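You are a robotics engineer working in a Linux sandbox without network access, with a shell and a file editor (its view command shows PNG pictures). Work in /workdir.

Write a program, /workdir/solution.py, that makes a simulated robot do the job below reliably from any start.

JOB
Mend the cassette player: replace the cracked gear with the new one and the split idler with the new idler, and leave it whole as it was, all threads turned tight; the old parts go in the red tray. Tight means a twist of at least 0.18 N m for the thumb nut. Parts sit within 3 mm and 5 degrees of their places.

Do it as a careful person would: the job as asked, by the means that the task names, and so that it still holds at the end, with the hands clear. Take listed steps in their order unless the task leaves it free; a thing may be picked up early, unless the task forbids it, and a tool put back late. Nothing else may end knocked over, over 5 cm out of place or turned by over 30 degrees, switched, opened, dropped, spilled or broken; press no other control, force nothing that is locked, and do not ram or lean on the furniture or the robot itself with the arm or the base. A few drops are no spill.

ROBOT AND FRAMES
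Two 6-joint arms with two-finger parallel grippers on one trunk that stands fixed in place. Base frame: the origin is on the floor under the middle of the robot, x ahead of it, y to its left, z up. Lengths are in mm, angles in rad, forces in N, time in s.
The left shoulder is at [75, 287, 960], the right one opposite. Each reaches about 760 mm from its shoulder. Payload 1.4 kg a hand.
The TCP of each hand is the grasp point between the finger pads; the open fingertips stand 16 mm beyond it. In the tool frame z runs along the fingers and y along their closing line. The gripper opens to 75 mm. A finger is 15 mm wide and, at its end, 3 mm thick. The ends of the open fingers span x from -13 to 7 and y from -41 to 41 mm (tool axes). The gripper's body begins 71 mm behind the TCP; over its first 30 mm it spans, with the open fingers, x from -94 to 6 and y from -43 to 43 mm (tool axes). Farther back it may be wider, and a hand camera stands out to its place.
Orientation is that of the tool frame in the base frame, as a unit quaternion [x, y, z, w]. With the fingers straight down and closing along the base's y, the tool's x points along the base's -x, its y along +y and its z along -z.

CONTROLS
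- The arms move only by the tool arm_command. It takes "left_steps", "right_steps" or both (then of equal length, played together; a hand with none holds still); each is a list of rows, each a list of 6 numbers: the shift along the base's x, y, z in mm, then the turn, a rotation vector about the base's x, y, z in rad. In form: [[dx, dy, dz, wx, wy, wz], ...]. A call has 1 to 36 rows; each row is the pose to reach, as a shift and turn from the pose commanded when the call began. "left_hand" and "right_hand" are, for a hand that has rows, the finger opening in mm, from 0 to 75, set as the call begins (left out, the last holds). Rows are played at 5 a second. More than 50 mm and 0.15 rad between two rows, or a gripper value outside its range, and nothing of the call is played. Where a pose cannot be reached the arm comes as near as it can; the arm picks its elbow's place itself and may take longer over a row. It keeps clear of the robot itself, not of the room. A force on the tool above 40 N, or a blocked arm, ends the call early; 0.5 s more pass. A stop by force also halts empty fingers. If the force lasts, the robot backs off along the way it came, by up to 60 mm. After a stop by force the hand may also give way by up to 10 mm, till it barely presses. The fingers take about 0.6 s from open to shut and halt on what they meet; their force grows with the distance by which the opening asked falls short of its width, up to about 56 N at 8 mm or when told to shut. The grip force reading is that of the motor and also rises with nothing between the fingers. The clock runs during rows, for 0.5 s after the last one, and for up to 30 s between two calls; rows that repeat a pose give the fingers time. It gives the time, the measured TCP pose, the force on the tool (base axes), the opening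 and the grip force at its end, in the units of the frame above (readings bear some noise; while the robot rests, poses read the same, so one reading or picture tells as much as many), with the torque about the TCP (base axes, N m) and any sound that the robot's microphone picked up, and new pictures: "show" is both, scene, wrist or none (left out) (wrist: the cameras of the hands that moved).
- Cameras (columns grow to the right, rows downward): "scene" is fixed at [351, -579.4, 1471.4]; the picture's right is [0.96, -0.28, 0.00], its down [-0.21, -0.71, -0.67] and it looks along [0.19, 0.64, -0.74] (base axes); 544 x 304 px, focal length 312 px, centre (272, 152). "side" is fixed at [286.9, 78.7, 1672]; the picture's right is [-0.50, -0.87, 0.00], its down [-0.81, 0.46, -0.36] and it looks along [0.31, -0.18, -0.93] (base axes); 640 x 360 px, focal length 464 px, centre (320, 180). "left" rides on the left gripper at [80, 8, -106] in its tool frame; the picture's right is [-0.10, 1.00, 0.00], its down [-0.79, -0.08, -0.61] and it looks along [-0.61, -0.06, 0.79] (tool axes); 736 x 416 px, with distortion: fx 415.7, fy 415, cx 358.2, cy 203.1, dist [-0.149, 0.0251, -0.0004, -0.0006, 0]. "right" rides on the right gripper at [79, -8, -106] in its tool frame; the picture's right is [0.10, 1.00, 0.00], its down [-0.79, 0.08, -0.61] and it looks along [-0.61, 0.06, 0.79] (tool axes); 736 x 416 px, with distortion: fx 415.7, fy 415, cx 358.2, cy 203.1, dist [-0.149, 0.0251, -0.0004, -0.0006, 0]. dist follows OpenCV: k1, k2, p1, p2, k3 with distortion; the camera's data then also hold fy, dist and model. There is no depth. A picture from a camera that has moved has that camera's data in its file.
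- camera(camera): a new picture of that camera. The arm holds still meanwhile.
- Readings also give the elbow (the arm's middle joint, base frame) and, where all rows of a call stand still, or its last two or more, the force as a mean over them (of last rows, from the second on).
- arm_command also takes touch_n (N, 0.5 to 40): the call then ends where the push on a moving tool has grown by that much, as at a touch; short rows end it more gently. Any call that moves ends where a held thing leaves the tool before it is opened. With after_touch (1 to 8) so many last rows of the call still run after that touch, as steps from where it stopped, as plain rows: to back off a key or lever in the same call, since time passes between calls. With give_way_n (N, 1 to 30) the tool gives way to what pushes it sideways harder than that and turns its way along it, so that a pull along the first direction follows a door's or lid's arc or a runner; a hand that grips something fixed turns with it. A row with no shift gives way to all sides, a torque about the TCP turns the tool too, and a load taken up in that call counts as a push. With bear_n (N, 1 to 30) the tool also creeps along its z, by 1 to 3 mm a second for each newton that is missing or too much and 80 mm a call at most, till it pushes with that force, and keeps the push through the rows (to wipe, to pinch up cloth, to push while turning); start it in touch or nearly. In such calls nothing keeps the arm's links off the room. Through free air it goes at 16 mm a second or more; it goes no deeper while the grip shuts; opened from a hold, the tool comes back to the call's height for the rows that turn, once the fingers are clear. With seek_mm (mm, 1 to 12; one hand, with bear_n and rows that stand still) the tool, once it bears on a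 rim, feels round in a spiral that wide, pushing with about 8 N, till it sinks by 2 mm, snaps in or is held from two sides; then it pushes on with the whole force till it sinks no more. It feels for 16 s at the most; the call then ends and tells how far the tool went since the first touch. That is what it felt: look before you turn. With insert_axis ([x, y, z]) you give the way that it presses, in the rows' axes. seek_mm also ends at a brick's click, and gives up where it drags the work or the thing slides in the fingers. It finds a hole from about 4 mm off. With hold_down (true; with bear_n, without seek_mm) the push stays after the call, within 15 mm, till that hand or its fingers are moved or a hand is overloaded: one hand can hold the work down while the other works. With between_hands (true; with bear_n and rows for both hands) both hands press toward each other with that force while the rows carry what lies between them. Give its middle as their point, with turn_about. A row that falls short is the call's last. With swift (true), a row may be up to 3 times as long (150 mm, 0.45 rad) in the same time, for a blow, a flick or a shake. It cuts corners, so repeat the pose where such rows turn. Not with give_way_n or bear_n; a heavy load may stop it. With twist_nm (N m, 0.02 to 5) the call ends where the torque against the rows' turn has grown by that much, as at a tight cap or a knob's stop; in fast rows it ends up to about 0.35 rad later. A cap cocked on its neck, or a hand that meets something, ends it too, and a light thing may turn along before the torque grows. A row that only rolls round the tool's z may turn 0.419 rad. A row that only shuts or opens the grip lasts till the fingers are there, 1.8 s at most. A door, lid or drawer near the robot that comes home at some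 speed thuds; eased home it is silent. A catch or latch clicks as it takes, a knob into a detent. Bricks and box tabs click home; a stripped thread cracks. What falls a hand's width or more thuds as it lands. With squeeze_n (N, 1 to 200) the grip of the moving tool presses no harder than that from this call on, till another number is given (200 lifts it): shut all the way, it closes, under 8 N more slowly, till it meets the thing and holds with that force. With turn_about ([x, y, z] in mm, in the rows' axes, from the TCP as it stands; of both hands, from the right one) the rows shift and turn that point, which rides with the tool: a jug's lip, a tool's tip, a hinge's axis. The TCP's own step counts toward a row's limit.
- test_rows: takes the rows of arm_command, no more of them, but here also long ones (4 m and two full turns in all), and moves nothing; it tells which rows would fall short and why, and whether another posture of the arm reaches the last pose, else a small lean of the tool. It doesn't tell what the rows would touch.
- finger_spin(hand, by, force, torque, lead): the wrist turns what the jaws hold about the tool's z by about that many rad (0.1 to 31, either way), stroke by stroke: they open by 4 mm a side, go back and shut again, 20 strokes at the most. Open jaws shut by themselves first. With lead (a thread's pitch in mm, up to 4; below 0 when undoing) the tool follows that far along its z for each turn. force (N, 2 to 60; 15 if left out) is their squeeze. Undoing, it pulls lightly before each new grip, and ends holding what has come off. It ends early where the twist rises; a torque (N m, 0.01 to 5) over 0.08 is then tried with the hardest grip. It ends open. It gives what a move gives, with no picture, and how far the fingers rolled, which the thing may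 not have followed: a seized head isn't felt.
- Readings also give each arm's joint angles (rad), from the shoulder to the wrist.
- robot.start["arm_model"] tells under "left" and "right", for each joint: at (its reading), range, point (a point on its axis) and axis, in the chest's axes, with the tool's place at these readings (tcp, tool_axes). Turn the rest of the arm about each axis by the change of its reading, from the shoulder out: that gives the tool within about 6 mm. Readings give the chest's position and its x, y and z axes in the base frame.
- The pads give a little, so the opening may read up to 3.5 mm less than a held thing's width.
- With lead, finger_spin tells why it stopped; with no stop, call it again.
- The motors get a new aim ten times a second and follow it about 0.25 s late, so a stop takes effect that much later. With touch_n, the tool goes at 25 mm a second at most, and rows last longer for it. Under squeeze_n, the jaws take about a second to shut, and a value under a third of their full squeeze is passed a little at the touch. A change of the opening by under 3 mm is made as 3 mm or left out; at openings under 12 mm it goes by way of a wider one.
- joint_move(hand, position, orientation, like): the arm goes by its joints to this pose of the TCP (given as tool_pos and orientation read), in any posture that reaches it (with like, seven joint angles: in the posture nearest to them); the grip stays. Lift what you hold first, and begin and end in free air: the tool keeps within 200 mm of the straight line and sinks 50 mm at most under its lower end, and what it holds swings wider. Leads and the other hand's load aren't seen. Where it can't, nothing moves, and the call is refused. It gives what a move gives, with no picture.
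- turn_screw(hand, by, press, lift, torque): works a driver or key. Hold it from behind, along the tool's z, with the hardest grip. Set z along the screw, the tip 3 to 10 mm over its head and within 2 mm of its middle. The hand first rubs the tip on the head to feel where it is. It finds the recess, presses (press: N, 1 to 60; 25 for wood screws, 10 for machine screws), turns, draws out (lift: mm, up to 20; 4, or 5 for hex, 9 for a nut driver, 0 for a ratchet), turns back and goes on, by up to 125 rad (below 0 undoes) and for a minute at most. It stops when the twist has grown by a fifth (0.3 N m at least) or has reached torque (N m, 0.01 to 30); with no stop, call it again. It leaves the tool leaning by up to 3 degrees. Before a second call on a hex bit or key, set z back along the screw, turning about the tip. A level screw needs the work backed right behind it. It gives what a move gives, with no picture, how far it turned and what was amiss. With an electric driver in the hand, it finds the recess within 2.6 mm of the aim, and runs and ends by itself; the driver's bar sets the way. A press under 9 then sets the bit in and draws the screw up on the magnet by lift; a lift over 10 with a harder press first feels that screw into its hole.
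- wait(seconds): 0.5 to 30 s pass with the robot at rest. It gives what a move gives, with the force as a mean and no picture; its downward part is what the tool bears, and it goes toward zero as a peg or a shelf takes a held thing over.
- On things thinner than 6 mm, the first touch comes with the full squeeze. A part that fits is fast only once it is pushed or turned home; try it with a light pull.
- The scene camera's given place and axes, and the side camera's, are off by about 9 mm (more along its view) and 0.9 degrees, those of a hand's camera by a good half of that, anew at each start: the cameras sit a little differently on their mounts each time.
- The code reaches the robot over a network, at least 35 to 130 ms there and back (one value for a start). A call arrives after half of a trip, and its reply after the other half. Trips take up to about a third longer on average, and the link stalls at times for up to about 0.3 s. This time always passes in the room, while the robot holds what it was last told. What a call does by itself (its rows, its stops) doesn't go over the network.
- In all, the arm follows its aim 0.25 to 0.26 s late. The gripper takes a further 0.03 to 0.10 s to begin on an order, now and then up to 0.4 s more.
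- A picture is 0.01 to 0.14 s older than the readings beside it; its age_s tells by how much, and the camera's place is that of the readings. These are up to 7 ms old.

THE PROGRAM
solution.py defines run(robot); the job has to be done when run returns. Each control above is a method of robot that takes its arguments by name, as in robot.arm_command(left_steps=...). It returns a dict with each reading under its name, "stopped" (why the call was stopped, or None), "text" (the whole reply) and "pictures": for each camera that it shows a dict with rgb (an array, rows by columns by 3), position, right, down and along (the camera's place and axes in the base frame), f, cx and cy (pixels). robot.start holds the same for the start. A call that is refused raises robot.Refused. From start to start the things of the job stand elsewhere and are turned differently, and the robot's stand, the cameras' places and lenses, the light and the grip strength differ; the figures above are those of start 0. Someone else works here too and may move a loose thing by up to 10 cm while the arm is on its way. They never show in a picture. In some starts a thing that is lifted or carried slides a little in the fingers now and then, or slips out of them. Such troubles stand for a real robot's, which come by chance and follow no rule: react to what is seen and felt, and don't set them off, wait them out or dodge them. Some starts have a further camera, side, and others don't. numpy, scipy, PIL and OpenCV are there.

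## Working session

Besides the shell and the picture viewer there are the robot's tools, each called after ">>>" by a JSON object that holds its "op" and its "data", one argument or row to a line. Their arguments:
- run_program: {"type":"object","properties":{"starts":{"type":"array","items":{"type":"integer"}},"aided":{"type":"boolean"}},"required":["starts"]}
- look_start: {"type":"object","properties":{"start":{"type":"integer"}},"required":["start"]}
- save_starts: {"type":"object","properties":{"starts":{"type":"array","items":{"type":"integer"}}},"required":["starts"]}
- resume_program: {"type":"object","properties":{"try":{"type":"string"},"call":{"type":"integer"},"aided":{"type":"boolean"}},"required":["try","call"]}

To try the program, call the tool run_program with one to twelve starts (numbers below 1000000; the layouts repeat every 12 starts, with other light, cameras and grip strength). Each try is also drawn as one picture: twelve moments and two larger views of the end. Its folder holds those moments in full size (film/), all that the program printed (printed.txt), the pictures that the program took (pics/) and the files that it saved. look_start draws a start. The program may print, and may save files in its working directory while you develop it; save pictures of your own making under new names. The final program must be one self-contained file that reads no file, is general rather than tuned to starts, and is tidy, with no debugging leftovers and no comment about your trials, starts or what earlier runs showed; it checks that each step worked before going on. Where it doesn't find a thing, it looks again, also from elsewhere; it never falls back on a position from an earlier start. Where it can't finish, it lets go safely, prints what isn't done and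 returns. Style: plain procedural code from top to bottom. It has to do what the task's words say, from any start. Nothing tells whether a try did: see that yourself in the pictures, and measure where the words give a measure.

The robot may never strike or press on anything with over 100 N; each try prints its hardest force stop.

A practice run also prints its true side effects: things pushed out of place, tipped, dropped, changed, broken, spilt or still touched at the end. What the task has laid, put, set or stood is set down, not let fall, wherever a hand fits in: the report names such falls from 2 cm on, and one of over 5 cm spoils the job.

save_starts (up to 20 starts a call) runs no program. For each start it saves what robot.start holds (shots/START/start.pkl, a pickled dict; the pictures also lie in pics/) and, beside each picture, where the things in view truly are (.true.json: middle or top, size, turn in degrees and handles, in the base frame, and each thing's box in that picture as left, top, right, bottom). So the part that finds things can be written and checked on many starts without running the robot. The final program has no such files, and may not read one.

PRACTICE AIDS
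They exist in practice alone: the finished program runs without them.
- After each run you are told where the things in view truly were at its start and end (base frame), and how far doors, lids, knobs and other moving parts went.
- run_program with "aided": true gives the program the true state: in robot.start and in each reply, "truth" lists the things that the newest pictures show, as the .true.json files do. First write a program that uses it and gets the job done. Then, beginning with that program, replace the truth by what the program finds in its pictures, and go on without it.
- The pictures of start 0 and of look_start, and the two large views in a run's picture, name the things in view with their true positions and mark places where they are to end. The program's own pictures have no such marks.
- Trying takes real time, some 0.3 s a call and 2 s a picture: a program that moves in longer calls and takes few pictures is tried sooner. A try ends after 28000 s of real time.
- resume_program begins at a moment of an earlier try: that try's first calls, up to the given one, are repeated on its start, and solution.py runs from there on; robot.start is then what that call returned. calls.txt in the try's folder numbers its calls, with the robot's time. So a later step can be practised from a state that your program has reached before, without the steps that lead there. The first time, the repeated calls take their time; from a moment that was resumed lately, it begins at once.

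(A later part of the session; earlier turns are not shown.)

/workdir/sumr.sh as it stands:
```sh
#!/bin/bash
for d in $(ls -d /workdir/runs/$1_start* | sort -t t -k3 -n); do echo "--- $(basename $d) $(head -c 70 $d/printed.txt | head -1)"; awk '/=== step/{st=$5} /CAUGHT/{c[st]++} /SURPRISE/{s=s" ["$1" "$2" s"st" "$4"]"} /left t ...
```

>>> {"op": "run_program", "data": {
  "starts": [103,213,216,217,218,219,220,221,222,224,226,227],
  "aided": true
}}

```text
start 103: the program ran to its end; ended at 1614 s after 945 calls; force stops 0; side effects: none; picture: runs/051_start103/film.png
truly, at the start (base frame, mm): cassette player middle [487.0, 50.0, 776.0], turned -96.0 degrees; gear middle [410.0, 265.0, 748.0], turned -90.0 degrees; idler middle [491.0, 288.0, 748.0], turned -20.0 degrees; reel wheel middle [492.0, 14.0, 782.0], turned -96.0 degrees; bridge bar middle [492.0, 14.0, 797.0], turned -96.0 degrees; thumb nut middle [499.0, 79.0, 808.0], turned -96.0 degrees; thumb nut middle [485.0, -51.0, 808.0], turned -96.0 degrees; cracked gear middle [473.0, 40.0, 777.0], turned -96.0 degrees; split idler middle [510.0, -9.0, 777.0], turned -96.0 degrees; deck scrap top [496.0, -219.0, 744.0], turned -95.0 degrees; blue tray middle [475.0, 285.0, 746.0], turned -90.0 degrees; red tray middle [496.0, -219.0, 752.0], turned -95.0 degrees
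truly, at the end (base frame, mm): cassette player middle [462.0, 35.0, 776.0], turned -97.0 degrees; gear middle [448.0, 26.0, 777.0], turned -152.0 degrees; idler middle [484.0, -23.0, 777.0], turned -70.0 degrees; reel wheel middle [467.0, 0.0, 782.0], turned 41.0 degrees; bridge bar middle [466.0, 0.0, 797.0], turned -97.0 degrees; thumb nut middle [474.0, 64.0, 808.0], turned -62.0 degrees; thumb nut middle [459.0, -65.0, 808.0], turned -58.0 degrees; cracked gear middle [478.0, -215.0, 748.0], turned -24.0 degrees; split idler middle [531.0, -199.0, 748.0], turned -86.0 degrees; deck scrap top [496.0, -219.0, 744.0], turned -95.0 degrees; blue tray middle [475.0, 285.0, 746.0], turned -90.0 degrees; red tray middle [496.0, -219.0, 752.0], turned -95.0 degrees; orange t-shirt middle [591.0, 533.0, 781.0], its own corners (two of the hem, then the upper outer ends) [[590.0, 522.0, 783.0], [598.0, 526.0, 745.0], [610.0, 593.0, 745.0], [648.0, 490.0, 745.0]], the middle of its top edge [652.0, 538.0, 746.0], 17% lying open; yellow tub middle [610.0, -492.0, 762.0], turned -90.0 degrees; teal tray middle [600.0, 540.0, 746.0], turned -90.0 degrees

start 213: the program ran to its end; ended at 1700 s after 1061 calls; force stops 0; side effects: none; picture: runs/051_start213/film.png
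truly, at the start (base frame, mm): cassette player middle [514.0, -93.0, 776.0], turned -106.0 degrees; gear middle [510.0, 165.0, 748.0], turned -90.0 degrees; idler middle [529.0, 235.0, 748.0], turned 130.0 degrees; reel wheel middle [513.0, -129.0, 782.0], turned -106.0 degrees; bridge bar middle [513.0, -129.0, 797.0], turned -106.0 degrees; thumb nut middle [530.0, -66.0, 808.0], turned -106.0 degrees; thumb nut middle [495.0, -191.0, 808.0], turned -106.0 degrees; cracked gear middle [498.0, -100.0, 777.0], turned -106.0 degrees; split idler middle [527.0, -154.0, 777.0], turned -106.0 degrees; deck scrap top [604.0, -331.0, 744.0], turned -79.0 degrees; blue tray middle [575.0, 185.0, 746.0], turned -90.0 degrees; red tray middle [604.0, -331.0, 752.0], turned -79.0 degrees
truly, at the end (base frame, mm): cassette player middle [495.0, -106.0, 776.0], turned -102.0 degrees; gear middle [480.0, -114.0, 777.0], turned -81.0 degrees; idler middle [512.0, -167.0, 777.0], turned 122.0 degrees; reel wheel middle [496.0, -142.0, 782.0], turned -102.0 degrees; bridge bar middle [497.0, -143.0, 797.0], turned -102.0 degrees; thumb nut middle [510.0, -78.0, 808.0], turned -75.0 degrees; thumb nut middle [482.0, -205.0, 808.0], turned -69.0 degrees; cracked gear middle [572.0, -327.0, 748.0], turned 178.0 degrees; split idler middle [628.0, -310.0, 748.0], turned -53.0 degrees; deck scrap top [606.0, -330.0, 744.0], turned -79.0 degrees; red tray middle [606.0, -330.0, 752.0], turned -79.0 degrees; blue tray middle [575.0, 185.0, 746.0], turned -90.0 degrees; orange t-shirt middle [691.0, 433.0, 781.0], its own corners (two of the hem, then the upper outer ends) [[690.0, 422.0, 783.0], [698.0, 426.0, 745.0], [710.0, 492.0, 745.0], [748.0, 390.0, 745.0]], the middle of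 its top edge [752.0, 438.0, 746.0], 17% lying open

start 216: the program ran to its end; ended at 521 s after 289 calls; force stops 0; side effects: none; picture: runs/051_start216/film.png
truly, at the start (base frame, mm): cassette player middle [487.0, -31.0, 776.0], turned -109.0 degrees; gear middle [460.0, 215.0, 748.0], turned -90.0 degrees; idler middle [572.0, 236.0, 748.0], turned 14.0 degrees; reel wheel middle [484.0, -67.0, 782.0], turned -109.0 degrees; bridge bar middle [484.0, -67.0, 797.0], turned -109.0 degrees; thumb nut middle [505.0, -6.0, 808.0], turned -109.0 degrees; thumb nut middle [463.0, -129.0, 808.0], turned -109.0 degrees; cracked gear middle [471.0, -37.0, 777.0], turned -109.0 degrees; split idler middle [497.0, -93.0, 777.0], turned -109.0 degrees; deck scrap top [526.0, -260.0, 744.0], turned -93.0 degrees; red tray middle [526.0, -260.0, 752.0], turned -93.0 degrees; blue tray middle [525.0, 235.0, 746.0], turned -90.0 degrees
truly, at the end (base frame, mm): cassette player middle [421.0, 3.0, 776.0], turned -97.0 degrees; gear middle [460.0, 215.0, 748.0], turned -90.0 degrees; idler middle [572.0, 236.0, 748.0], turned 14.0 degrees; reel wheel middle [426.0, -33.0, 782.0], turned -98.0 degrees; bridge bar middle [426.0, -33.0, 797.0], turned -97.0 degrees; thumb nut middle [434.0, 31.0, 808.0], turned -97.0 degrees; thumb nut middle [423.0, -106.0, 813.0], turned -26.0 degrees; cracked gear middle [407.0, -7.0, 777.0], turned -97.0 degrees; split idler middle [443.0, -56.0, 777.0], turned -98.0 degrees; deck scrap top [526.0, -260.0, 744.0], turned -93.0 degrees; red tray middle [526.0, -260.0, 752.0], turned -93.0 degrees; blue tray middle [525.0, 235.0, 746.0], turned -90.0 degrees; orange t-shirt middle [641.0, 483.0,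 781.0], its own corners (two of the hem, then the upper outer ends) [[640.0, 472.0, 783.0], [648.0, 476.0, 745.0], [660.0, 543.0, 745.0], [698.0, 440.0, 745.0]], the middle of its top edge [702.0, 488.0, 746.0], 17% lying open
Stopped: the outer thumb nut was not found. Not done: take off the outer thumb nut; take off the inner thumb nut; take off the bridge bar; take off the reel wheel; put the cracked gear in the red tray; fit the new gear; put the split idler in the red tray; fit the new idler; put back the reel wheel; put back the bridge bar; screw the outer thumb nut on tight; screw the inner thumb nut on tight; check the cracked gear in the red tray; check the split idler in the red tray; move the player back.

start 217: the program ran to its end; ended at 1738 s after 992 calls; force stops 0; side effects: none; picture: runs/051_start217/film.png
truly, at the start (base frame, mm): cassette player middle [538.0, -99.0, 776.0], turned -146.0 degrees; gear middle [410.0, 154.0, 748.0], turned -90.0 degrees; idler middle [533.0, 231.0, 748.0], turned -61.0 degrees; reel wheel middle [515.0, -127.0, 782.0], turned -146.0 degrees; bridge bar middle [515.0, -127.0, 797.0], turned -146.0 degrees; thumb nut middle [568.0, -90.0, 808.0], turned -146.0 degrees; thumb nut middle [461.0, -163.0, 808.0], turned -146.0 degrees; cracked gear middle [522.0, -95.0, 777.0], turned -146.0 degrees; split idler middle [509.0, -155.0, 777.0], turned -146.0 degrees; deck scrap top [471.0, -333.0, 744.0], turned -100.0 degrees; blue tray middle [475.0, 174.0, 746.0], turned -90.0 degrees; red tray middle [471.0, -333.0, 752.0], turned -100.0 degrees
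truly, at the end (base frame, mm): cassette player middle [505.0, -100.0, 776.0], turned -146.0 degrees; gear middle [489.0, -95.0, 777.0], turned -143.0 degrees; idler middle [477.0, -156.0, 777.0], turned 19.0 degrees; reel wheel middle [482.0, -127.0, 782.0], turned -137.0 degrees; bridge bar middle [482.0, -127.0, 797.0], turned -146.0 degrees; thumb nut middle [535.0, -90.0, 808.0], turned -127.0 degrees; thumb nut middle [428.0, -164.0, 808.0], turned -107.0 degrees; cracked gear middle [464.0, -333.0, 748.0], turned -172.0 degrees; split idler middle [515.0, -315.0, 748.0], turned -162.0 degrees; deck scrap top [472.0, -333.0, 744.0], turned -100.0 degrees; red tray middle [472.0, -333.0, 752.0], turned -100.0 degrees; blue tray middle [475.0, 174.0, 746.0], turned -90.0 degrees; orange t-shirt middle [591.0, 433.0, 781.0], its own corners (two of the hem, then the upper outer ends) [[590.0, 422.0, 783.0], [598.0, 426.0, 745.0], [610.0, 493.0, 745.0], [648.0, 390.0, 745.0]], the middle of its top edge [652.0, 438.0, 746.0], 17% lying open; teal tray middle [600.0, 440.0, 746.0], turned -90.0 degrees

start 218: the program ran to its end; ended at 1754 s after 1093 calls; force stops 1, the hardest at 40 N; side effects: none; picture: runs/051_start218/film.png
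truly, at the start (base frame, mm): cassette player middle [473.0, -35.0, 776.0], turned -70.0 degrees; gear middle [460.0, 215.0, 748.0], turned -90.0 degrees; idler middle [572.0, 262.0, 748.0], turned 106.0 degrees; reel wheel middle [493.0, -65.0, 782.0], turned -70.0 degrees; bridge bar middle [493.0, -65.0, 797.0], turned -70.0 degrees; thumb nut middle [471.0, -4.0, 808.0], turned -70.0 degrees; thumb nut middle [516.0, -126.0, 808.0], turned -70.0 degrees; cracked gear middle [464.0, -50.0, 777.0], turned -70.0 degrees; split idler middle [519.0, -77.0, 777.0], turned -70.0 degrees; deck scrap top [531.0, -281.0, 744.0], turned -86.0 degrees; red tray middle [531.0, -281.0, 752.0], turned -86.0 degrees; blue tray middle [525.0, 235.0, 746.0], turned -90.0 degrees
truly, at the end (base frame, mm): cassette player middle [449.0, -57.0, 776.0], turned -70.0 degrees; gear middle [440.0, -72.0, 777.0], turned 144.0 degrees; idler middle [496.0, -99.0, 777.0], turned -120.0 degrees; reel wheel middle [469.0, -86.0, 782.0], turned 135.0 degrees; bridge bar middle [470.0, -86.0, 797.0], turned -70.0 degrees; thumb nut middle [447.0, -26.0, 808.0], turned -30.0 degrees; thumb nut middle [492.0, -148.0, 808.0], turned -42.0 degrees; cracked gear middle [517.0, -279.0, 748.0], turned -31.0 degrees; split idler middle [568.0, -258.0, 748.0], turned -47.0 degrees; deck scrap top [531.0, -281.0, 744.0], turned -86.0 degrees; blue tray middle [525.0, 234.0, 746.0], turned -90.0 degrees; red tray middle [531.0, -281.0, 752.0], turned -86.0 degrees; orange t-shirt middle [641.0, 483.0, 781.0], its own corners (two of the hem, then the upper outer ends) [[640.0, 472.0, 783.0], [648.0, 476.0, 745.0], [660.0, 543.0, 745.0], [698.0, 440.0, 745.0]], the middle of its top edge [702.0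, 488.0, 746.0], 17% lying open

start 219: the program ran to its end; ended at 1707 s after 1027 calls; force stops 0; side effects: none; picture: runs/051_start219/film.png
truly, at the start (base frame, mm): cassette player middle [474.0, -36.0, 776.0], turned -75.0 degrees; gear middle [294.0, 203.0, 748.0], turned -85.0 degrees; idler middle [408.0, 216.0, 748.0], turned -136.0 degrees; reel wheel middle [492.0, -68.0, 782.0], turned -75.0 degrees; bridge bar middle [492.0, -68.0, 797.0], turned -75.0 degrees; thumb nut middle [475.0, -5.0, 808.0], turned -75.0 degrees; thumb nut middle [508.0, -131.0, 808.0], turned -75.0 degrees; cracked gear middle [464.0, -50.0, 777.0], turned -75.0 degrees; split idler middle [517.0, -83.0, 777.0], turned -75.0 degrees; deck scrap top [383.0, -267.0, 744.0], turned -93.0 degrees; red tray middle [383.0, -267.0, 752.0], turned -93.0 degrees; blue tray middle [357.0, 228.0, 746.0], turned -85.0 degrees
truly, at the end (base frame, mm): cassette player middle [450.0, -40.0, 776.0], turned -75.0 degrees; gear middle [441.0, -54.0, 777.0], turned -122.0 degrees; idler middle [493.0, -86.0, 777.0], turned 168.0 degrees; reel wheel middle [469.0, -71.0, 782.0], turned -74.0 degrees; bridge bar middle [468.0, -71.0, 797.0], turned -75.0 degrees; thumb nut middle [451.0, -9.0, 808.0], turned 126.0 degrees; thumb nut middle [485.0, -134.0, 808.0], turned 134.0 degrees; cracked gear middle [374.0, -268.0, 748.0], turned -28.0 degrees; split idler middle [419.0, -296.0, 748.0], turned 0.0 degrees; deck scrap top [383.0, -267.0, 744.0], turned -93.0 degrees; red tray middle [383.0, -267.0, 752.0], turned -93.0 degrees; blue tray middle [358.0, 229.0, 746.0], turned -85.0 degrees; orange t-shirt middle [491.0, 483.0, 781.0], its own corners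 (two of the hem, then the upper outer ends) [[490.0, 472.0, 783.0], [498.0, 476.0, 745.0], [510.0, 543.0, 745.0], [548.0, 441.0, 745.0]], the middle of its top edge [552.0, 488.0, 746.0], 17% lying open; teal tray middle [500.0, 490.0, 746.0], turned -90.0 degrees; yellow tub middle [510.0, -542.0, 762.0], turned -90.0 degrees

start 220: the program ran to its end; ended at 1716 s after 1021 calls; force stops 0; side effects: none; picture: runs/051_start220/film.png
truly, at the start (base frame, mm): cassette player middle [485.0, -110.0, 776.0], turned -93.0 degrees; gear middle [499.0, 153.0, 748.0], turned -86.0 degrees; idler middle [545.0, 233.0, 748.0], turned 56.0 degrees; reel wheel middle [492.0, -146.0, 782.0], turned -93.0 degrees; bridge bar middle [492.0, -146.0, 797.0], turned -93.0 degrees; thumb nut middle [496.0, -81.0, 808.0], turned -93.0 degrees; thumb nut middle [488.0, -211.0, 808.0], turned -93.0 degrees; cracked gear middle [472.0, -121.0, 777.0], turned -93.0 degrees; split idler middle [511.0, -168.0, 777.0], turned -93.0 degrees; deck scrap top [572.0, -328.0, 744.0], turned -86.0 degrees; red tray middle [572.0, -328.0, 752.0], turned -86.0 degrees; blue tray middle [563.0, 177.0, 746.0], turned -86.0 degrees
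truly, at the end (base frame, mm): cassette player middle [471.0, -113.0, 776.0], turned -93.0 degrees; gear middle [457.0, -123.0, 777.0], turned -10.0 degrees; idler middle [498.0, -170.0, 777.0], turned 77.0 degrees; reel wheel middle [478.0, -148.0, 782.0], turned -92.0 degrees; bridge bar middle [479.0, -148.0, 797.0], turned -93.0 degrees; thumb nut middle [481.0, -84.0, 808.0], turned 122.0 degrees; thumb nut middle [475.0, -213.0, 808.0], turned -76.0 degrees; cracked gear middle [548.0, -330.0, 748.0], turned 24.0 degrees; split idler middle [599.0, -312.0, 748.0], turned -69.0 degrees; deck scrap top [572.0, -328.0, 744.0], turned -86.0 degrees; red tray middle [572.0, -328.0, 752.0], turned -86.0 degrees; blue tray middle [564.0, 177.0, 746.0], turned -86.0 degrees

start 221: the program ran to its end; ended at 1873 s after 1174 calls; force stops 0; side effects: none; picture: runs/051_start221/film.png
truly, at the start (base frame, mm): cassette player middle [474.0, -84.0, 776.0], turned -98.0 degrees; gear middle [412.0, 169.0, 748.0], turned -100.0 degrees; idler middle [470.0, 126.0, 748.0], turned -23.0 degrees; reel wheel middle [478.0, -120.0, 782.0], turned -98.0 degrees; bridge bar middle [478.0, -120.0, 797.0], turned -98.0 degrees; thumb nut middle [487.0, -56.0, 808.0], turned -98.0 degrees; thumb nut middle [469.0, -184.0, 808.0], turned -98.0 degrees; cracked gear middle [460.0, -93.0, 777.0], turned -98.0 degrees; split idler middle [496.0, -143.0, 777.0], turned -98.0 degrees; deck scrap top [544.0, -317.0, 744.0], turned -96.0 degrees; blue tray middle [480.0, 178.0, 746.0], turned -100.0 degrees; red tray middle [544.0, -317.0, 752.0], turned -96.0 degrees
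truly, at the end (base frame, mm): cassette player middle [449.0, -84.0, 776.0], turned -98.0 degrees; gear middle [435.0, -94.0, 777.0], turned 53.0 degrees; idler middle [470.0, -144.0, 777.0], turned -109.0 degrees; reel wheel middle [453.0, -120.0, 782.0], turned -70.0 degrees; bridge bar middle [452.0, -121.0, 797.0], turned -98.0 degrees; thumb nut middle [462.0, -56.0, 808.0], turned -64.0 degrees; thumb nut middle [443.0, -185.0, 808.0], turned -50.0 degrees; cracked gear middle [525.0, -314.0, 748.0], turned -52.0 degrees; split idler middle [571.0, -341.0, 748.0], turned 5.0 degrees; deck scrap top [546.0, -317.0, 744.0], turned -96.0 degrees; blue tray middle [481.0, 178.0, 746.0], turned -99.0 degrees; red tray middle [546.0, -317.0, 752.0], turned -96.0 degrees; orange t-shirt middle [641.0, 433.0, 781.0], its own corners (two of the hem, then the upper outer ends) [[640.0, 423.0, 783.0], [647.0, 426.0, 745.0], [660.0, 493.0, 745.0], [698.0, 391.0, 745.0]], the middle of its top edge [702.0, 438.0, 746.0], 17% lying open; teal tray middle [650.0, 440.0, 746.0], turned -90.0 degrees

start 222: the program ran to its end; ended at 1703 s after 971 calls; force stops 0; side effects: none; picture: runs/051_start222/film.png
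truly, at the start (base frame, mm): cassette player middle [524.0, 75.0, 776.0], turned -53.0 degrees; gear middle [460.0, 315.0, 748.0], turned -90.0 degrees; idler middle [470.0, 384.0, 748.0], turned 94.0 degrees; reel wheel middle [552.0, 53.0, 782.0], turned -53.0 degrees; bridge bar middle [552.0, 53.0, 797.0], turned -53.0 degrees; thumb nut middle [513.0, 105.0, 808.0], turned -53.0 degrees; thumb nut middle [591.0, 0.0, 808.0], turned -53.0 degrees; cracked gear middle [520.0, 59.0, 777.0], turned -53.0 degrees; split idler middle [581.0, 48.0, 777.0], turned -53.0 degrees; deck scrap top [534.0, -183.0, 744.0], turned -85.0 degrees; red tray middle [534.0, -183.0, 752.0], turned -85.0 degrees; blue tray middle [525.0, 335.0, 746.0], turned -90.0 degrees
truly, at the end (base frame, mm): cassette player middle [506.0, 64.0, 776.0], turned -57.0 degrees; gear middle [502.0, 48.0, 777.0], turned -118.0 degrees; idler middle [561.0, 34.0, 777.0], turned 31.0 degrees; reel wheel middle [533.0, 40.0, 782.0], turned -57.0 degrees; bridge bar middle [533.0, 41.0, 797.0], turned -57.0 degrees; thumb nut middle [497.0, 94.0, 808.0], turned -16.0 degrees; thumb nut middle [569.0, -14.0, 808.0], turned -29.0 degrees; cracked gear middle [515.0, -184.0, 748.0], turned 165.0 degrees; split idler middle [565.0, -156.0, 748.0], turned -5.0 degrees; deck scrap top [534.0, -183.0, 744.0], turned -85.0 degrees; blue tray middle [525.0, 335.0, 746.0], turned -90.0 degrees; red tray middle [534.0, -183.0, 752.0], turned -85.0 degrees; yellow tub middle [660.0, -442.0, 762.0], turned -90.0 degrees

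start 224: the program ran to its end; ended at 1646 s after 970 calls; force stops 0; side effects: none; picture: runs/051_start224/film.png
truly, at the start (base frame, mm): cassette player middle [491.0, 78.0, 776.0], turned -66.0 degrees; gear middle [360.0, 315.0, 748.0], turned -90.0 degrees; idler middle [396.0, 384.0, 748.0], turned -34.0 degrees; reel wheel middle [513.0, 50.0, 782.0], turned -66.0 degrees; bridge bar middle [513.0, 50.0, 797.0], turned -66.0 degrees; thumb nut middle [487.0, 109.0, 808.0], turned -66.0 degrees; thumb nut middle [540.0, -9.0, 808.0], turned -66.0 degrees; cracked gear middle [483.0, 63.0, 777.0], turned -66.0 degrees; split idler middle [540.0, 40.0, 777.0], turned -66.0 degrees; deck scrap top [421.0, -158.0, 744.0], turned -84.0 degrees; red tray middle [421.0, -158.0, 752.0], turned -84.0 degrees; blue tray middle [425.0, 335.0, 746.0], turned -90.0 degrees
truly, at the end (base frame, mm): cassette player middle [464.0, 71.0, 776.0], turned -66.0 degrees; gear middle [457.0, 56.0, 777.0], turned -128.0 degrees; idler middle [514.0, 33.0, 777.0], turned -98.0 degrees; reel wheel middle [487.0, 43.0, 782.0], turned -65.0 degrees; bridge bar middle [487.0, 43.0, 797.0], turned -66.0 degrees; thumb nut middle [460.0, 102.0, 808.0], turned -34.0 degrees; thumb nut middle [514.0, -16.0, 808.0], turned 142.0 degrees; cracked gear middle [408.0, -162.0, 748.0], turned -155.0 degrees; split idler middle [457.0, -137.0, 748.0], turned -61.0 degrees; deck scrap top [421.0, -157.0, 744.0], turned -84.0 degrees; blue tray middle [427.0, 333.0, 746.0], turned -90.0 degrees; red tray middle [421.0, -157.0, 752.0], turned -84.0 degrees; yellow tub middle [560.0, -442.0, 762.0], turned -90.0 degrees; orange t-shirt middle [541.0, 583.0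, 781.0], its own corners (two of the hem, then the upper outer ends) [[540.0, 572.0, 783.0], [548.0, 576.0, 745.0], [560.0, 643.0, 745.0], [598.0, 540.0, 745.0]], the middle of its top edge [602.0, 588.0, 746.0], 17% lying open; teal tray middle [550.0, 590.0, 746.0], turned -90.0 degrees

start 226: the program ran to its end; ended at 1638 s after 969 calls; force stops 0; side effects: none; picture: runs/051_start226/film.png
truly, at the start (base frame, mm): cassette player middle [461.0, -96.0, 776.0], turned -94.0 degrees; gear middle [457.0, 150.0, 748.0], turned -88.0 degrees; idler middle [558.0, 154.0, 748.0], turned -137.0 degrees; reel wheel middle [468.0, -131.0, 782.0], turned -94.0 degrees; bridge bar middle [468.0, -131.0, 797.0], turned -94.0 degrees; thumb nut middle [472.0, -66.0, 808.0], turned -94.0 degrees; thumb nut middle [463.0, -196.0, 808.0], turned -94.0 degrees; cracked gear middle [447.0, -106.0, 777.0], turned -94.0 degrees; split idler middle [487.0, -153.0, 777.0], turned -94.0 degrees; deck scrap top [526.0, -333.0, 744.0], turned -93.0 degrees; red tray middle [526.0, -333.0, 752.0], turned -93.0 degrees; blue tray middle [521.0, 173.0, 746.0], turned -88.0 degrees
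truly, at the end (base frame, mm): cassette player middle [448.0, -94.0, 776.0], turned -94.0 degrees; gear middle [434.0, -105.0, 777.0], turned 68.0 degrees; idler middle [473.0, -152.0, 777.0], turned 102.0 degrees; reel wheel middle [454.0, -130.0, 782.0], turned 164.0 degrees; bridge bar middle [454.0, -130.0, 797.0], turned -94.0 degrees; thumb nut middle [459.0, -65.0, 808.0], turned -58.0 degrees; thumb nut middle [450.0, -195.0, 808.0], turned -55.0 degrees; cracked gear middle [505.0, -327.0, 748.0], turned -177.0 degrees; split idler middle [555.0, -356.0, 748.0], turned 171.0 degrees; deck scrap top [526.0, -334.0, 744.0], turned -93.0 degrees; red tray middle [526.0, -334.0, 752.0], turned -93.0 degrees; blue tray middle [522.0, 173.0, 746.0], turned -88.0 degrees; orange t-shirt middle [641.0, 433.0, 781.0], its own corners (two of the hem, then the upper outer ends) [[640.0, 422.0, 783.0], [648.0, 426.0, 745.0], [660.0, 493.0, 745.0], [698.0, 390.0, 745.0]], the middle of its top edge [702.0, 438.0, 746.0], 17% lying open; teal tray middle [650.0, 440.0, 746.0], turned -90.0 degrees

start 227: the program ran to its end; ended at 1613 s after 962 calls; force stops 0; side effects: none; picture: runs/051_start227/film.png
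truly, at the start (base frame, mm): cassette player middle [464.0, -104.0, 776.0], turned -88.0 degrees; gear middle [410.0, 160.0, 748.0], turned -96.0 degrees; idler middle [529.0, 191.0, 748.0], turned 59.0 degrees; reel wheel middle [474.0, -138.0, 782.0], turned -88.0 degrees; bridge bar middle [474.0, -138.0, 797.0], turned -88.0 degrees; thumb nut middle [471.0, -73.0, 808.0], turned -88.0 degrees; thumb nut middle [477.0, -203.0, 808.0], turned -88.0 degrees; cracked gear middle [451.0, -115.0, 777.0], turned -88.0 degrees; split idler middle [495.0, -158.0, 777.0], turned -88.0 degrees; deck scrap top [475.0, -325.0, 744.0], turned -90.0 degrees; red tray middle [475.0, -325.0, 752.0], turned -90.0 degrees; blue tray middle [476.0, 174.0, 746.0], turned -96.0 degrees
truly, at the end (base frame, mm): cassette player middle [464.0, -104.0, 776.0], turned -87.0 degrees; gear middle [451.0, -116.0, 777.0], turned 162.0 degrees; idler middle [496.0, -159.0, 777.0], turned 45.0 degrees; reel wheel middle [474.0, -139.0, 782.0], turned -96.0 degrees; bridge bar middle [474.0, -138.0, 797.0], turned -87.0 degrees; thumb nut middle [471.0, -74.0, 808.0], turned 120.0 degrees; thumb nut middle [477.0, -204.0, 808.0], turned -122.0 degrees; cracked gear middle [471.0, -323.0, 748.0], turned -39.0 degrees; split idler middle [431.0, -346.0, 748.0], turned -53.0 degrees; deck scrap top [475.0, -325.0, 744.0], turned -90.0 degrees; red tray middle [475.0, -325.0, 752.0], turned -90.0 degrees; blue tray middle [477.0, 174.0, 746.0], turned -96.0 degrees; orange t-shirt middle [591.0, 433.0, 781.0], its own corners (two of the hem, then the upper outer ends) [[590.0, 422.0, 783.0], [598.0, 426.0, 745.0], [610.0, 493.0, 745.0], [648.0, 390.0, 745.0]], the middle of its top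 edge [652.0, 438.0, 746.0], 17% lying open; teal tray middle [600.0, 440.0, 746.0], turned -90.0 degrees
```

```bash
cd /workdir; ./sumr.sh 051; grep -v "   see \|steps" runs/051_start216/log.txt | sed -n '/=== step 1/,$p' | cut -c1-250 | head -90
```

```text
--- 051_start103 
 caught s6:2
--- 051_start213 
 [741 #130 s6 part] [floor s10 2.6] [1045 #190 s10 part]
--- 051_start216 Stopped: the outer thumb nut was not found. Not done: take off the out
 [LEFT s1] [342 #79 s1 part] [381 #135 s1 part] [399 #169 s1 part]
--- 051_start217 

--- 051_start218 
 [floor s6 -2.8] [SLID] [995 #162 s9 way] caught s11:2
--- 051_start219 
 caught s9:1 caught s11:1 caught s12:1
--- 051_start220 
 caught s12:3
--- 051_start221 
 [997 #167 s9 part] [1077 #183 s9 part] caught s6:4 caught s8:1 caught s11:5 caught s12:1
--- 051_start222 
 caught s6:1
--- 051_start224 
 caught s6:1 caught s8:1 caught s11:1
--- 051_start226 
 [floor s12 4.2] caught s6:1
--- 051_start227 
 caught s8:1 caught s9:2 caught s11:4 caught s12:1
  73 #45 === step 1 park outer thumb nut call 46
  73 #45 work place 531.7882545826278 451.47540163739814 0.30450349726828563 14.700671416519215
  73 #45 shift right 3.141592653589793 0.30000000000000004 1.8572869514359225 [-60.   40.    0.    0.    0.   11.5]
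  85 #46    look 0.76 [-0.5  1.9 -0.4  0.3 -0.2  0.2]
  91 #47    look 0.74 [ 0.2 -1.3  0.1  0.2  0.  -0.1]
 103 #48    look 0.72 [ 3.1  2.3 -2.6  2.6 -2.5 -0.1]
 103 #48   drag [-45.1  48.5  -5.2  -0.4  -1.8  11. ] lead [12.4  8.4 41.7  2.7 -3.9 -0.5] up 5.9 q2 1.02 [([473.0, -40.0, 779.0], -108.0, 2)]
 107 #49    look 0.73 [ 0.7  2.1 -1.5  2.  -0.9 -0.4]
 107 #49   drag [-30.6  34.6  -2.4  -0.7  -0.4   7.2] lead [ 4.9 18.8 48.9  4.8 -3.1  0.9] up 3.8 q2 1.08 [([456.0, -29.0, 776.0], -105.0, 0)]
 110 #50    look 0.75 [ 0.3  0.5 -0.4  0.4 -0.4 -0.1]
 110 #50   drag [-12.   11.2  -2.4  -0.9  -0.3   3.4] lead [ 3.7 17.7 48.7  5.3 -3.   1.6] up 4.0 q2 1.10 [([435.0, -6.0, 776.0], -101.0, 0)]
 114 #51    look 0.74 [ 0.3  0.  -0.1 -0.  -0.3  0. ]
 114 #51   drag [-1.4  1.8 -2.  -0.8  0.1  0. ] lead [ 2.7 19.3 49.1  5.5 -2.5  1.7] up 3.7 q2 1.13 [([421.0, 3.0, 776.0], -98.0, 0)]
 116 #51   down 0.8 [ 0.5  1.1  3.9  0.3  0.1 -0.1] [([421.0, 3.0, 776.0], -98.0, 0)]
 120 #52    look 0.78 [-0.2 -0.9 -2.  -0.4  0.1  0. ]
 120 #52 spot outer thumb nut [ 394. -162.] yaw 0.0 room 34 cost 7 [361]
 120 #52 stroke 0
 123 #53    look 0.75 [ 1.1 -3.6 -0.2 -0.2  0.  -0.2]
 131 #54    look 0.79 [ 0.1  0.7 -0.6  0.1 -0.  -0. ]
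 131 #55    sits True 0.72 up -0.5
 142 #55    undo rise 0.9 tip [62.4 -2.1 67.6] ax [-1.1 -0.6] yaw -147 q2 1.54 q5 -1.37 w 23.9 F [4.6, 2.3, -1.8] Mz -0.05 lead [ 0.6 -2.6  5.4 -0.6 -0.5  0.2] TRUE 809.0 75.0
 150 #56    look 0.79 [ 0.   0.1 -0.1  0.   0.  -0. ]
 150 #57    sits True 0.75 up -0.2
 157 #57    undo rise 1.5 tip [64.6 -0.6 67.3] ax [-0.9 -1.1] yaw -147 q2 1.54 q5 -1.37 w 23.9 F [8.5, 7.3, -1.8] Mz -0.08 lead [ 1.4 -0.8  9.5  0.1 -0.5  0.3] TRUE 809.0 -116.0
 165 #58    look 0.79 [ 0.4  0.1 -0.  -0.  -0.1 -0. ]
 165 #59    sits True 0.72 up 0.4
 173 #59    undo rise 1.1 tip [63.7 -1.7 69.7] ax [ 0.  -1.1] yaw -148 q2 1.51 q5 -1.35 w 23.9 F [2.6, 1.8, -1.2] Mz -0.04 lead [ 3.1 -1.   7.4  0.1 -0.8  0.7] TRUE 810.0 55.0
 181 #60    look 0.79 [-0.3 -0.1  0.   0.  -0.   0. ]
 181 #61    sits True 0.76 up 0.8
 188 #61    undo rise 1.2 tip [64.5 -1.3 69.2] ax [ 0.1 -2. ] yaw -147 q2 1.50 q5 -1.37 w 24.1 F [4.5, 3.5, -3.0] Mz -0.12 lead [ 3.1 -0.8  9.5 -0.1 -0.9  0.5] TRUE 810.0 -134.0
 197 #62    look 0.78 [ 0.   0.2  0.2 -0.1  0.1  0.1]
 197 #63    sits True 0.75 up 1.3
 205 #63    undo rise 0.9 tip [64.6 -1.1 68.9] ax [-0.4 -0.5] yaw -147 q2 1.53 q5 -1.36 w 23.8 F [3.7, 2.9, -1.4] Mz -0.1 lead [ 1.3 -0.8  6.7 -0.1 -0.6  0.6] TRUE 811.0 37.0
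 213 #64    look 0.79 [ 0.  -0.1 -0.   0.1  0.  -0.1]
 213 #65    sits True 0.76 up 1.7
 222 #65    undo rise 1.1 tip [65.6 -0.6 69.9] ax [-0.  -1.4] yaw -148 q2 1.51 q5 -1.36 w 23.9 F [1.5, 0.8, -1.6] Mz -0.08 lead [ 1.7 -1.1  9.9  0.1 -1.   0.7] TRUE 811.0 -152.0
 230 #66    look 0.79 [-0.1 -0.1 -0.3 -0.1 -0.1  0.2]
 230 #67    sits True 0.73 up 2.2
 238 #67    undo rise 1.6 tip [64.3 -0.7 73.2] ax [-0.2 -1.6] yaw -147 q2 1.50 q5 -1.37 w 24.1 F [5.3, 4.0, -0.2] Mz -0.11 lead [ 1.8 -1.7  6.9 -0.1 -0.7  0.3] TRUE 812.0 17.0
 247 #68    look 0.80 [-0.2  0.3  0.1 -0.   0.   0.1]
 247 #69    sits True 0.74 up 2.6
 255 #69    undo rise 1.2 tip [65.2 -0.8 72.7] ax [-0.  -2.3] yaw -148 q2 1.48 q5 -1.37 w 24.1 F [4.4, 3.4, -1.2] Mz -0.1 lead [ 2.6 -1.1  8.8 -0.  -1.4  0.7] TRUE 812.0 -171.0
 263 #70    look 0.79 [ 0.5 -0.1  0.   0.1 -0.1 -0.1]
 263 #71    sits True 0.76 up 3.1
 272 #71    undo rise 1.0 tip [64.3 -1.3 72.6] ax [-0.3 -0.8] yaw -147 q2 1.52 q5 -1.36 w 24.3 F [3.4, 4.1, -0.6] Mz -0.05 lead [ 1.7 -1.6  5.8 -0.1 -0.6  0.3] TRUE 813.0 -1.0
 280 #72    look 0.79 [ 0.2 -0.1  0.1  0.   0.  -0.1]
 280 #73    sits True 0.74 up 3.6
 287 #73    undo rise 1.2 tip [64.4 -2.4 72.4] ax [-0.4 -2.2] yaw -148 q2 1.50 q5 -1.37 w 24.1 F [8.7, 4.6, -2.3] Mz -0.02 lead [ 3.5 -1.5  9.2 -0.4 -1.4  0.6] TRUE 813.0 169.0
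 296 #74    look 0.79 [-0.1 -0.2 -0.2 -0.   0.1  0.1]
 296 #75    sits True 0.76 up 4.0
 304 #75    undo rise 1.2 tip [64.2 -2.  75.3] ax [-0.6 -1.9] yaw -147 q2 1.50 q5 -1.37 w 24.3 F [-0.1, 1.4, -1.4] Mz -0.13 lead [ 2.2 -1.2  6.6 -0.5 -0.9  0.3] TRUE 814.0 -20.0
 312 #76    look 0.79 [-0.1  0.   0.2  0.  -0.   0. ]
 312 #77    sits True 0.73 up 4.5
 322 #77    undo rise 0.7 tip [63.6 -2.1 71.8] ax [-0.4 -0.4] yaw -147 q2 1.53 q5 -1.36 w 24.1 F [-4.4, -3.7, -1.6] Mz 0.01 lead [ 0.9 -1.6  7.  -0.5 -0.8  0.6] TRUE 814.0 150.0
 330 #78    look 0.80 [ 0.3 -0.4 -0.2 -0.1  0.  -0. ]
 330 #79    sits True 0.71 up 5.0
 338 #79    undo rise 6.8 tip [66.7  0.4 78.4] ax [-0.4 -1.1] yaw -148 q2 1.51 q5 -1.37 w 24.3 F [7.3, 6.3, -0.9] Mz -0.1 lead [ 1.1  1.2  3.8 -0.1 -0.6  0.4] TRUE 820.0 -39.0
 342 #79 SAID stopped in row 5 (right hand): the held thing left the tool; the commanded pose is now the measured one
 342 #79 SURPRISE part tip [ 66.7   1.9 101.1] ax [-0.2 -0.9] yaw -147 q2 1.46 q5 -1.38 w 0.0 F [0.2, 0.7, 0.7] Mz 0.0 lead [0. 0. 0. 0. 0. 0.] [('thumb nut', [434.0, 31.0, 808.0], -97.0, 0), ('thumb nut', [423.0, -106.0, 813.0], -26.0, 50)]
 348 #80    look 0.79 [-1.1 -0.8  0.9  0.   0.   0.1]
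 348 #81    sits False 0.18 up -0.4
 350 #89 pick out outer thumb nut [('0.33', array([351.5,  28.2, 766.4])), ('0.29', array([347.6,   6.3, 766.2])), ('0.29', array([334.8, -78.7, 765.3]))]
 354 #95 pick out outer thumb nut [('0.57', array([426. , -89.8, 783.5])), ('0.31', array([342.6, -34.8, 768.9])), ('0.30', array([342.4, -62.1, 766.2]))]
 358 #99 pick out outer thumb nut [('0.46', array([338.1, -50.6, 765.7])), ('0.32', array([338.7, -73.7, 766.6]))]
 361 #107 pick out outer thumb nut [('0.52', array([441.2, -95.8, 781.4])), ('0.44', array([163.5, -20. , 739.5])), ('0.37', array([ 448.9, -180.2,  737.8]))]
 365 #109 pick out outer thumb nut [('0.56', array([429.9, -93.9, 780.1]))]
 369 #109 pick out outer thumb nut []
 372 #113 pick out outer thumb nut [('0.55', array([ 425.1, -100.7,  791.8])), ('0.36', array([355.9,  30.5, 765.6]))]
 375 #119 pick out outer thumb nut [('0.59', array([418. , -92.5, 781.2])), ('0.29', array([365.5,  23.5, 770.8]))]
 375 #119 spot outer thumb nut [ 394. -162.] yaw 0.0 room 34 cost 7 [361]
 375 #119 take outer thumb nut right pitch 0.2 cost 11.0 d 416 turn 0.9
 381 #135    lie [('upright', '0.49'), ('neck up', '0.37'), ('on edge', '0.43')]
 381 #135 SURPRISE part tip [59.7  1.7 87.4] ax [ -2.  -10.9] yaw 177 q2 1.07 q5 -0.84 w 39.1 F [-1.1, -1.2, 0.3] Mz 0.01 lead [-1.   1.2 -0.7  0.4  0.  -0.1] [('thumb nut', [434.0, 31.0, 808.0], -97.0, 0), ('thumb nut', [423.0, -106.0, 813.0], -26.0
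 387 #136    look 0.79 [ 0.5  0.1  0.4  0.1 -0.2 -0.1]
 387 #137    sits False 0.18 up -1.0
 390 #145 pick out outer thumb nut [('0.36', array([437.9, -97.1, 772.7])), ('0.33', array([348. ,   5.7, 766.3])), ('0.32', array([351.5,  27.5, 766.5]))]
 393 #153 pick out outer thumb nut [('0.61', array([428.6, -85.5, 774.7])), ('0.31', array([346.2, -39.1, 765.8])), ('0.30', array([353.3,   4.1, 766.6]))]
 393 #153 spot outer thumb nut [ 394. -162.] yaw 0.0 room 34 cost 7 [361]
 393 #153 take outer thumb nut right pitch 0.1 cost 25.8 d 417 turn 1.0
 399 #169    lie [('upright', '0.31'), ('neck up', '0.31'), ('on edge', '0.39')]
 399 #169 SURPRISE part tip [53.3 13.1 84.4] ax [-28.8   2.9] yaw -175 q2 1.83 q5 -0.98 w 39.1 F [0.1, 0.4, 1.4] Mz 0.02 lead [-0.8  1.2 -1.8  0.1  0.2  0. ] [('thumb nut', [434.0, 31.0, 808.0], -97.0, 0), ('thumb nut', [423.0, -106.0, 813.0], -26.0,
 406 #170    look 0.78 [-1.5  2.  -0.4 -0.   0.1  0.3]
 406 #171    sits False 0.18 up -0.5
 408 #179 pick out outer thumb nut [('0.47', array([434.4, -97.5, 780.4])), ('0.34', array([349. ,   5.9, 766.3])), ('0.34', array([352. ,  27.5, 766.7]))]
 411 #189 pick out outer thumb nut [('0.55', array([426.3, -85.6, 766.4])), ('0.37', array([337.9, -74. , 754.8])), ('0.33', array([355.2,  -0.2, 771.4]))]
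 416 #193 pick out outer thumb nut [('0.34', array([433.3,  70.2, 772.1]))]
 419 #199 pick out outer thumb nut [('0.47', array([442.4, -97.7, 773. ])), ('0.32', array([345. , -96.4, 740.6])), ('0.28', array([345.5,   5.7, 770.9]))]
 422 #201 pick out outer thumb nut [('0.57', array([427.7, -95.3, 785.7]))]
 427 #201 pick out outer thumb nut []
 430 #205 pick out outer thumb nut [('0.53', array([427.5, -99.3, 788.5])), ('0.30', array([ 601.8, -215.8,  740. ]))]
```

```bash
cd /workdir; python3 - <<'E'
import cv2,numpy as np
ims=[cv2.imread('runs/051_start216/d%03d.jpg'%n) for n in (80,121,155,90)]
cv2.imwrite('/tmp/v.png',np.vstack([np.hstack(ims[:2]),np.hstack(ims[2:])]))
E
for s in 213 218 221; do echo "== $s"; grep -B6 -A1 "SURPRISE\|   slid" runs/051_start$s/log.txt | grep -v "   see \|steps" | cut -c1-260; done
```

```text
== 213
 710 #128    held [-0.4 -0.3 15.5] tip [-334.1   73.6    3.6] ax [-0.6  0.3] yaw 46 q2 0.97 q5 -0.37 w 40.8 F [3.7, -1.0, 1.1] Mz 0.03 lead [-0.3 -0.3 -4.  -0.1  0.  -0. ]
 725 #129 lay new gear True [-0.3 -0.7 -1.1] [  0.    0.4 -12.5] [417.7  17.3 738.9]
 733 #129 take new gear right pitch 0.3 cost 3.9 d 511 turn 0.3
 741 #130 SURPRISE part tip [-207.1  -10.8   42. ] ax [-14.1   9.9] yaw 147 q2 1.09 q5 -0.32 w 55.7 F [0.1, 0.4, 0.6] Mz -0.01 lead [-0.2  0.5 -1.7  0.2  0.2  0.2] [('gear', [421.0, 96.0, 744.0], -136.0, 0), ('cracked gear', [570.0, -327.0, 748.0], 179.0, 0)]
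--
1027 #187 take bridge bar right pitch 0.4 cost 7.0 d 450 turn -0.1
1041 #189    floor True 2.6 -2.6 [ -2.3   1.  -13.3]
1045 #190 SURPRISE part tip [271.   24.    0.9] ax [ 9.8 20.8] yaw 65 q2 1.74 q5 0.08 w 21.1 F [-0.9, -0.1, 0.9] Mz 0.0 lead [-1.4 -0.4 -3.2 -0.   0.3 -0.3] [('bridge bar', [490.0, -443.0, 744.0], 156.0, 0)]
== 218
 990 #162 SAID stops so far: 1, the hardest at 40 N
 991 #162 SAID stops so far: 1, the hardest at 40 N
 992 #162 SAID stops so far: 1, the hardest at 40 N
 993 #162 SAID stops so far: 1, the hardest at 40 N
 995 #162 SAID stops so far: 1, the hardest at 40 N
 995 #162    slid [-30.   0.]
 995 #162 SURPRISE way tip [ 227.  -151.3   19.4] ax [2.3 4. ] yaw 61 q2 1.98 q5 -0.06 w 0.0 F [2.9, 1.2, 4.5] Mz -0.14 lead [-26.2   2.7 -14.1   0.6   5.6   0.2] [('reel wheel', [411.0, -346.0, 750.0], -72.0, 5)]
 997 #162 SAID stops so far: 1, the hardest at 40 N
== 221
 967 #164 take reel wheel right pitch 0.0 cost 1.2 d 496 turn -1.7
 990 #166    floor True -1.2 0.4 [ -1.1  -1.4 -15.3]
 997 #167 SURPRISE part tip [ 52.7 121.9  13.2] ax [0.3 0.1] yaw 16 q2 0.98 q5 1.49 w 48.4 F [1.1, 0.0, 0.5] Mz 0.03 lead [-1.  -0.9 -2.3 -0.1  0.  -0.1] [('reel wheel', [554.0, -196.0, 753.0], -140.0, 0)]
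--
1050 #180 take reel wheel right pitch 0.0 cost 1.2 d 497 turn -1.7
1071 #182    floor True -1.7 -0.2 [ -1.2   0.7 -14. ]
1077 #183 SURPRISE part tip [ 49.6 124.   12.6] ax [ 0.2 -0.2] yaw 16 q2 0.94 q5 1.50 w 48.8 F [0.1, -0.3, -0.8] Mz -0.03 lead [ 0.7 -0.8  0.2  0.1 -0.4 -0.1] [('reel wheel', [556.0, -194.0, 751.0], -125.0, 1)]
```

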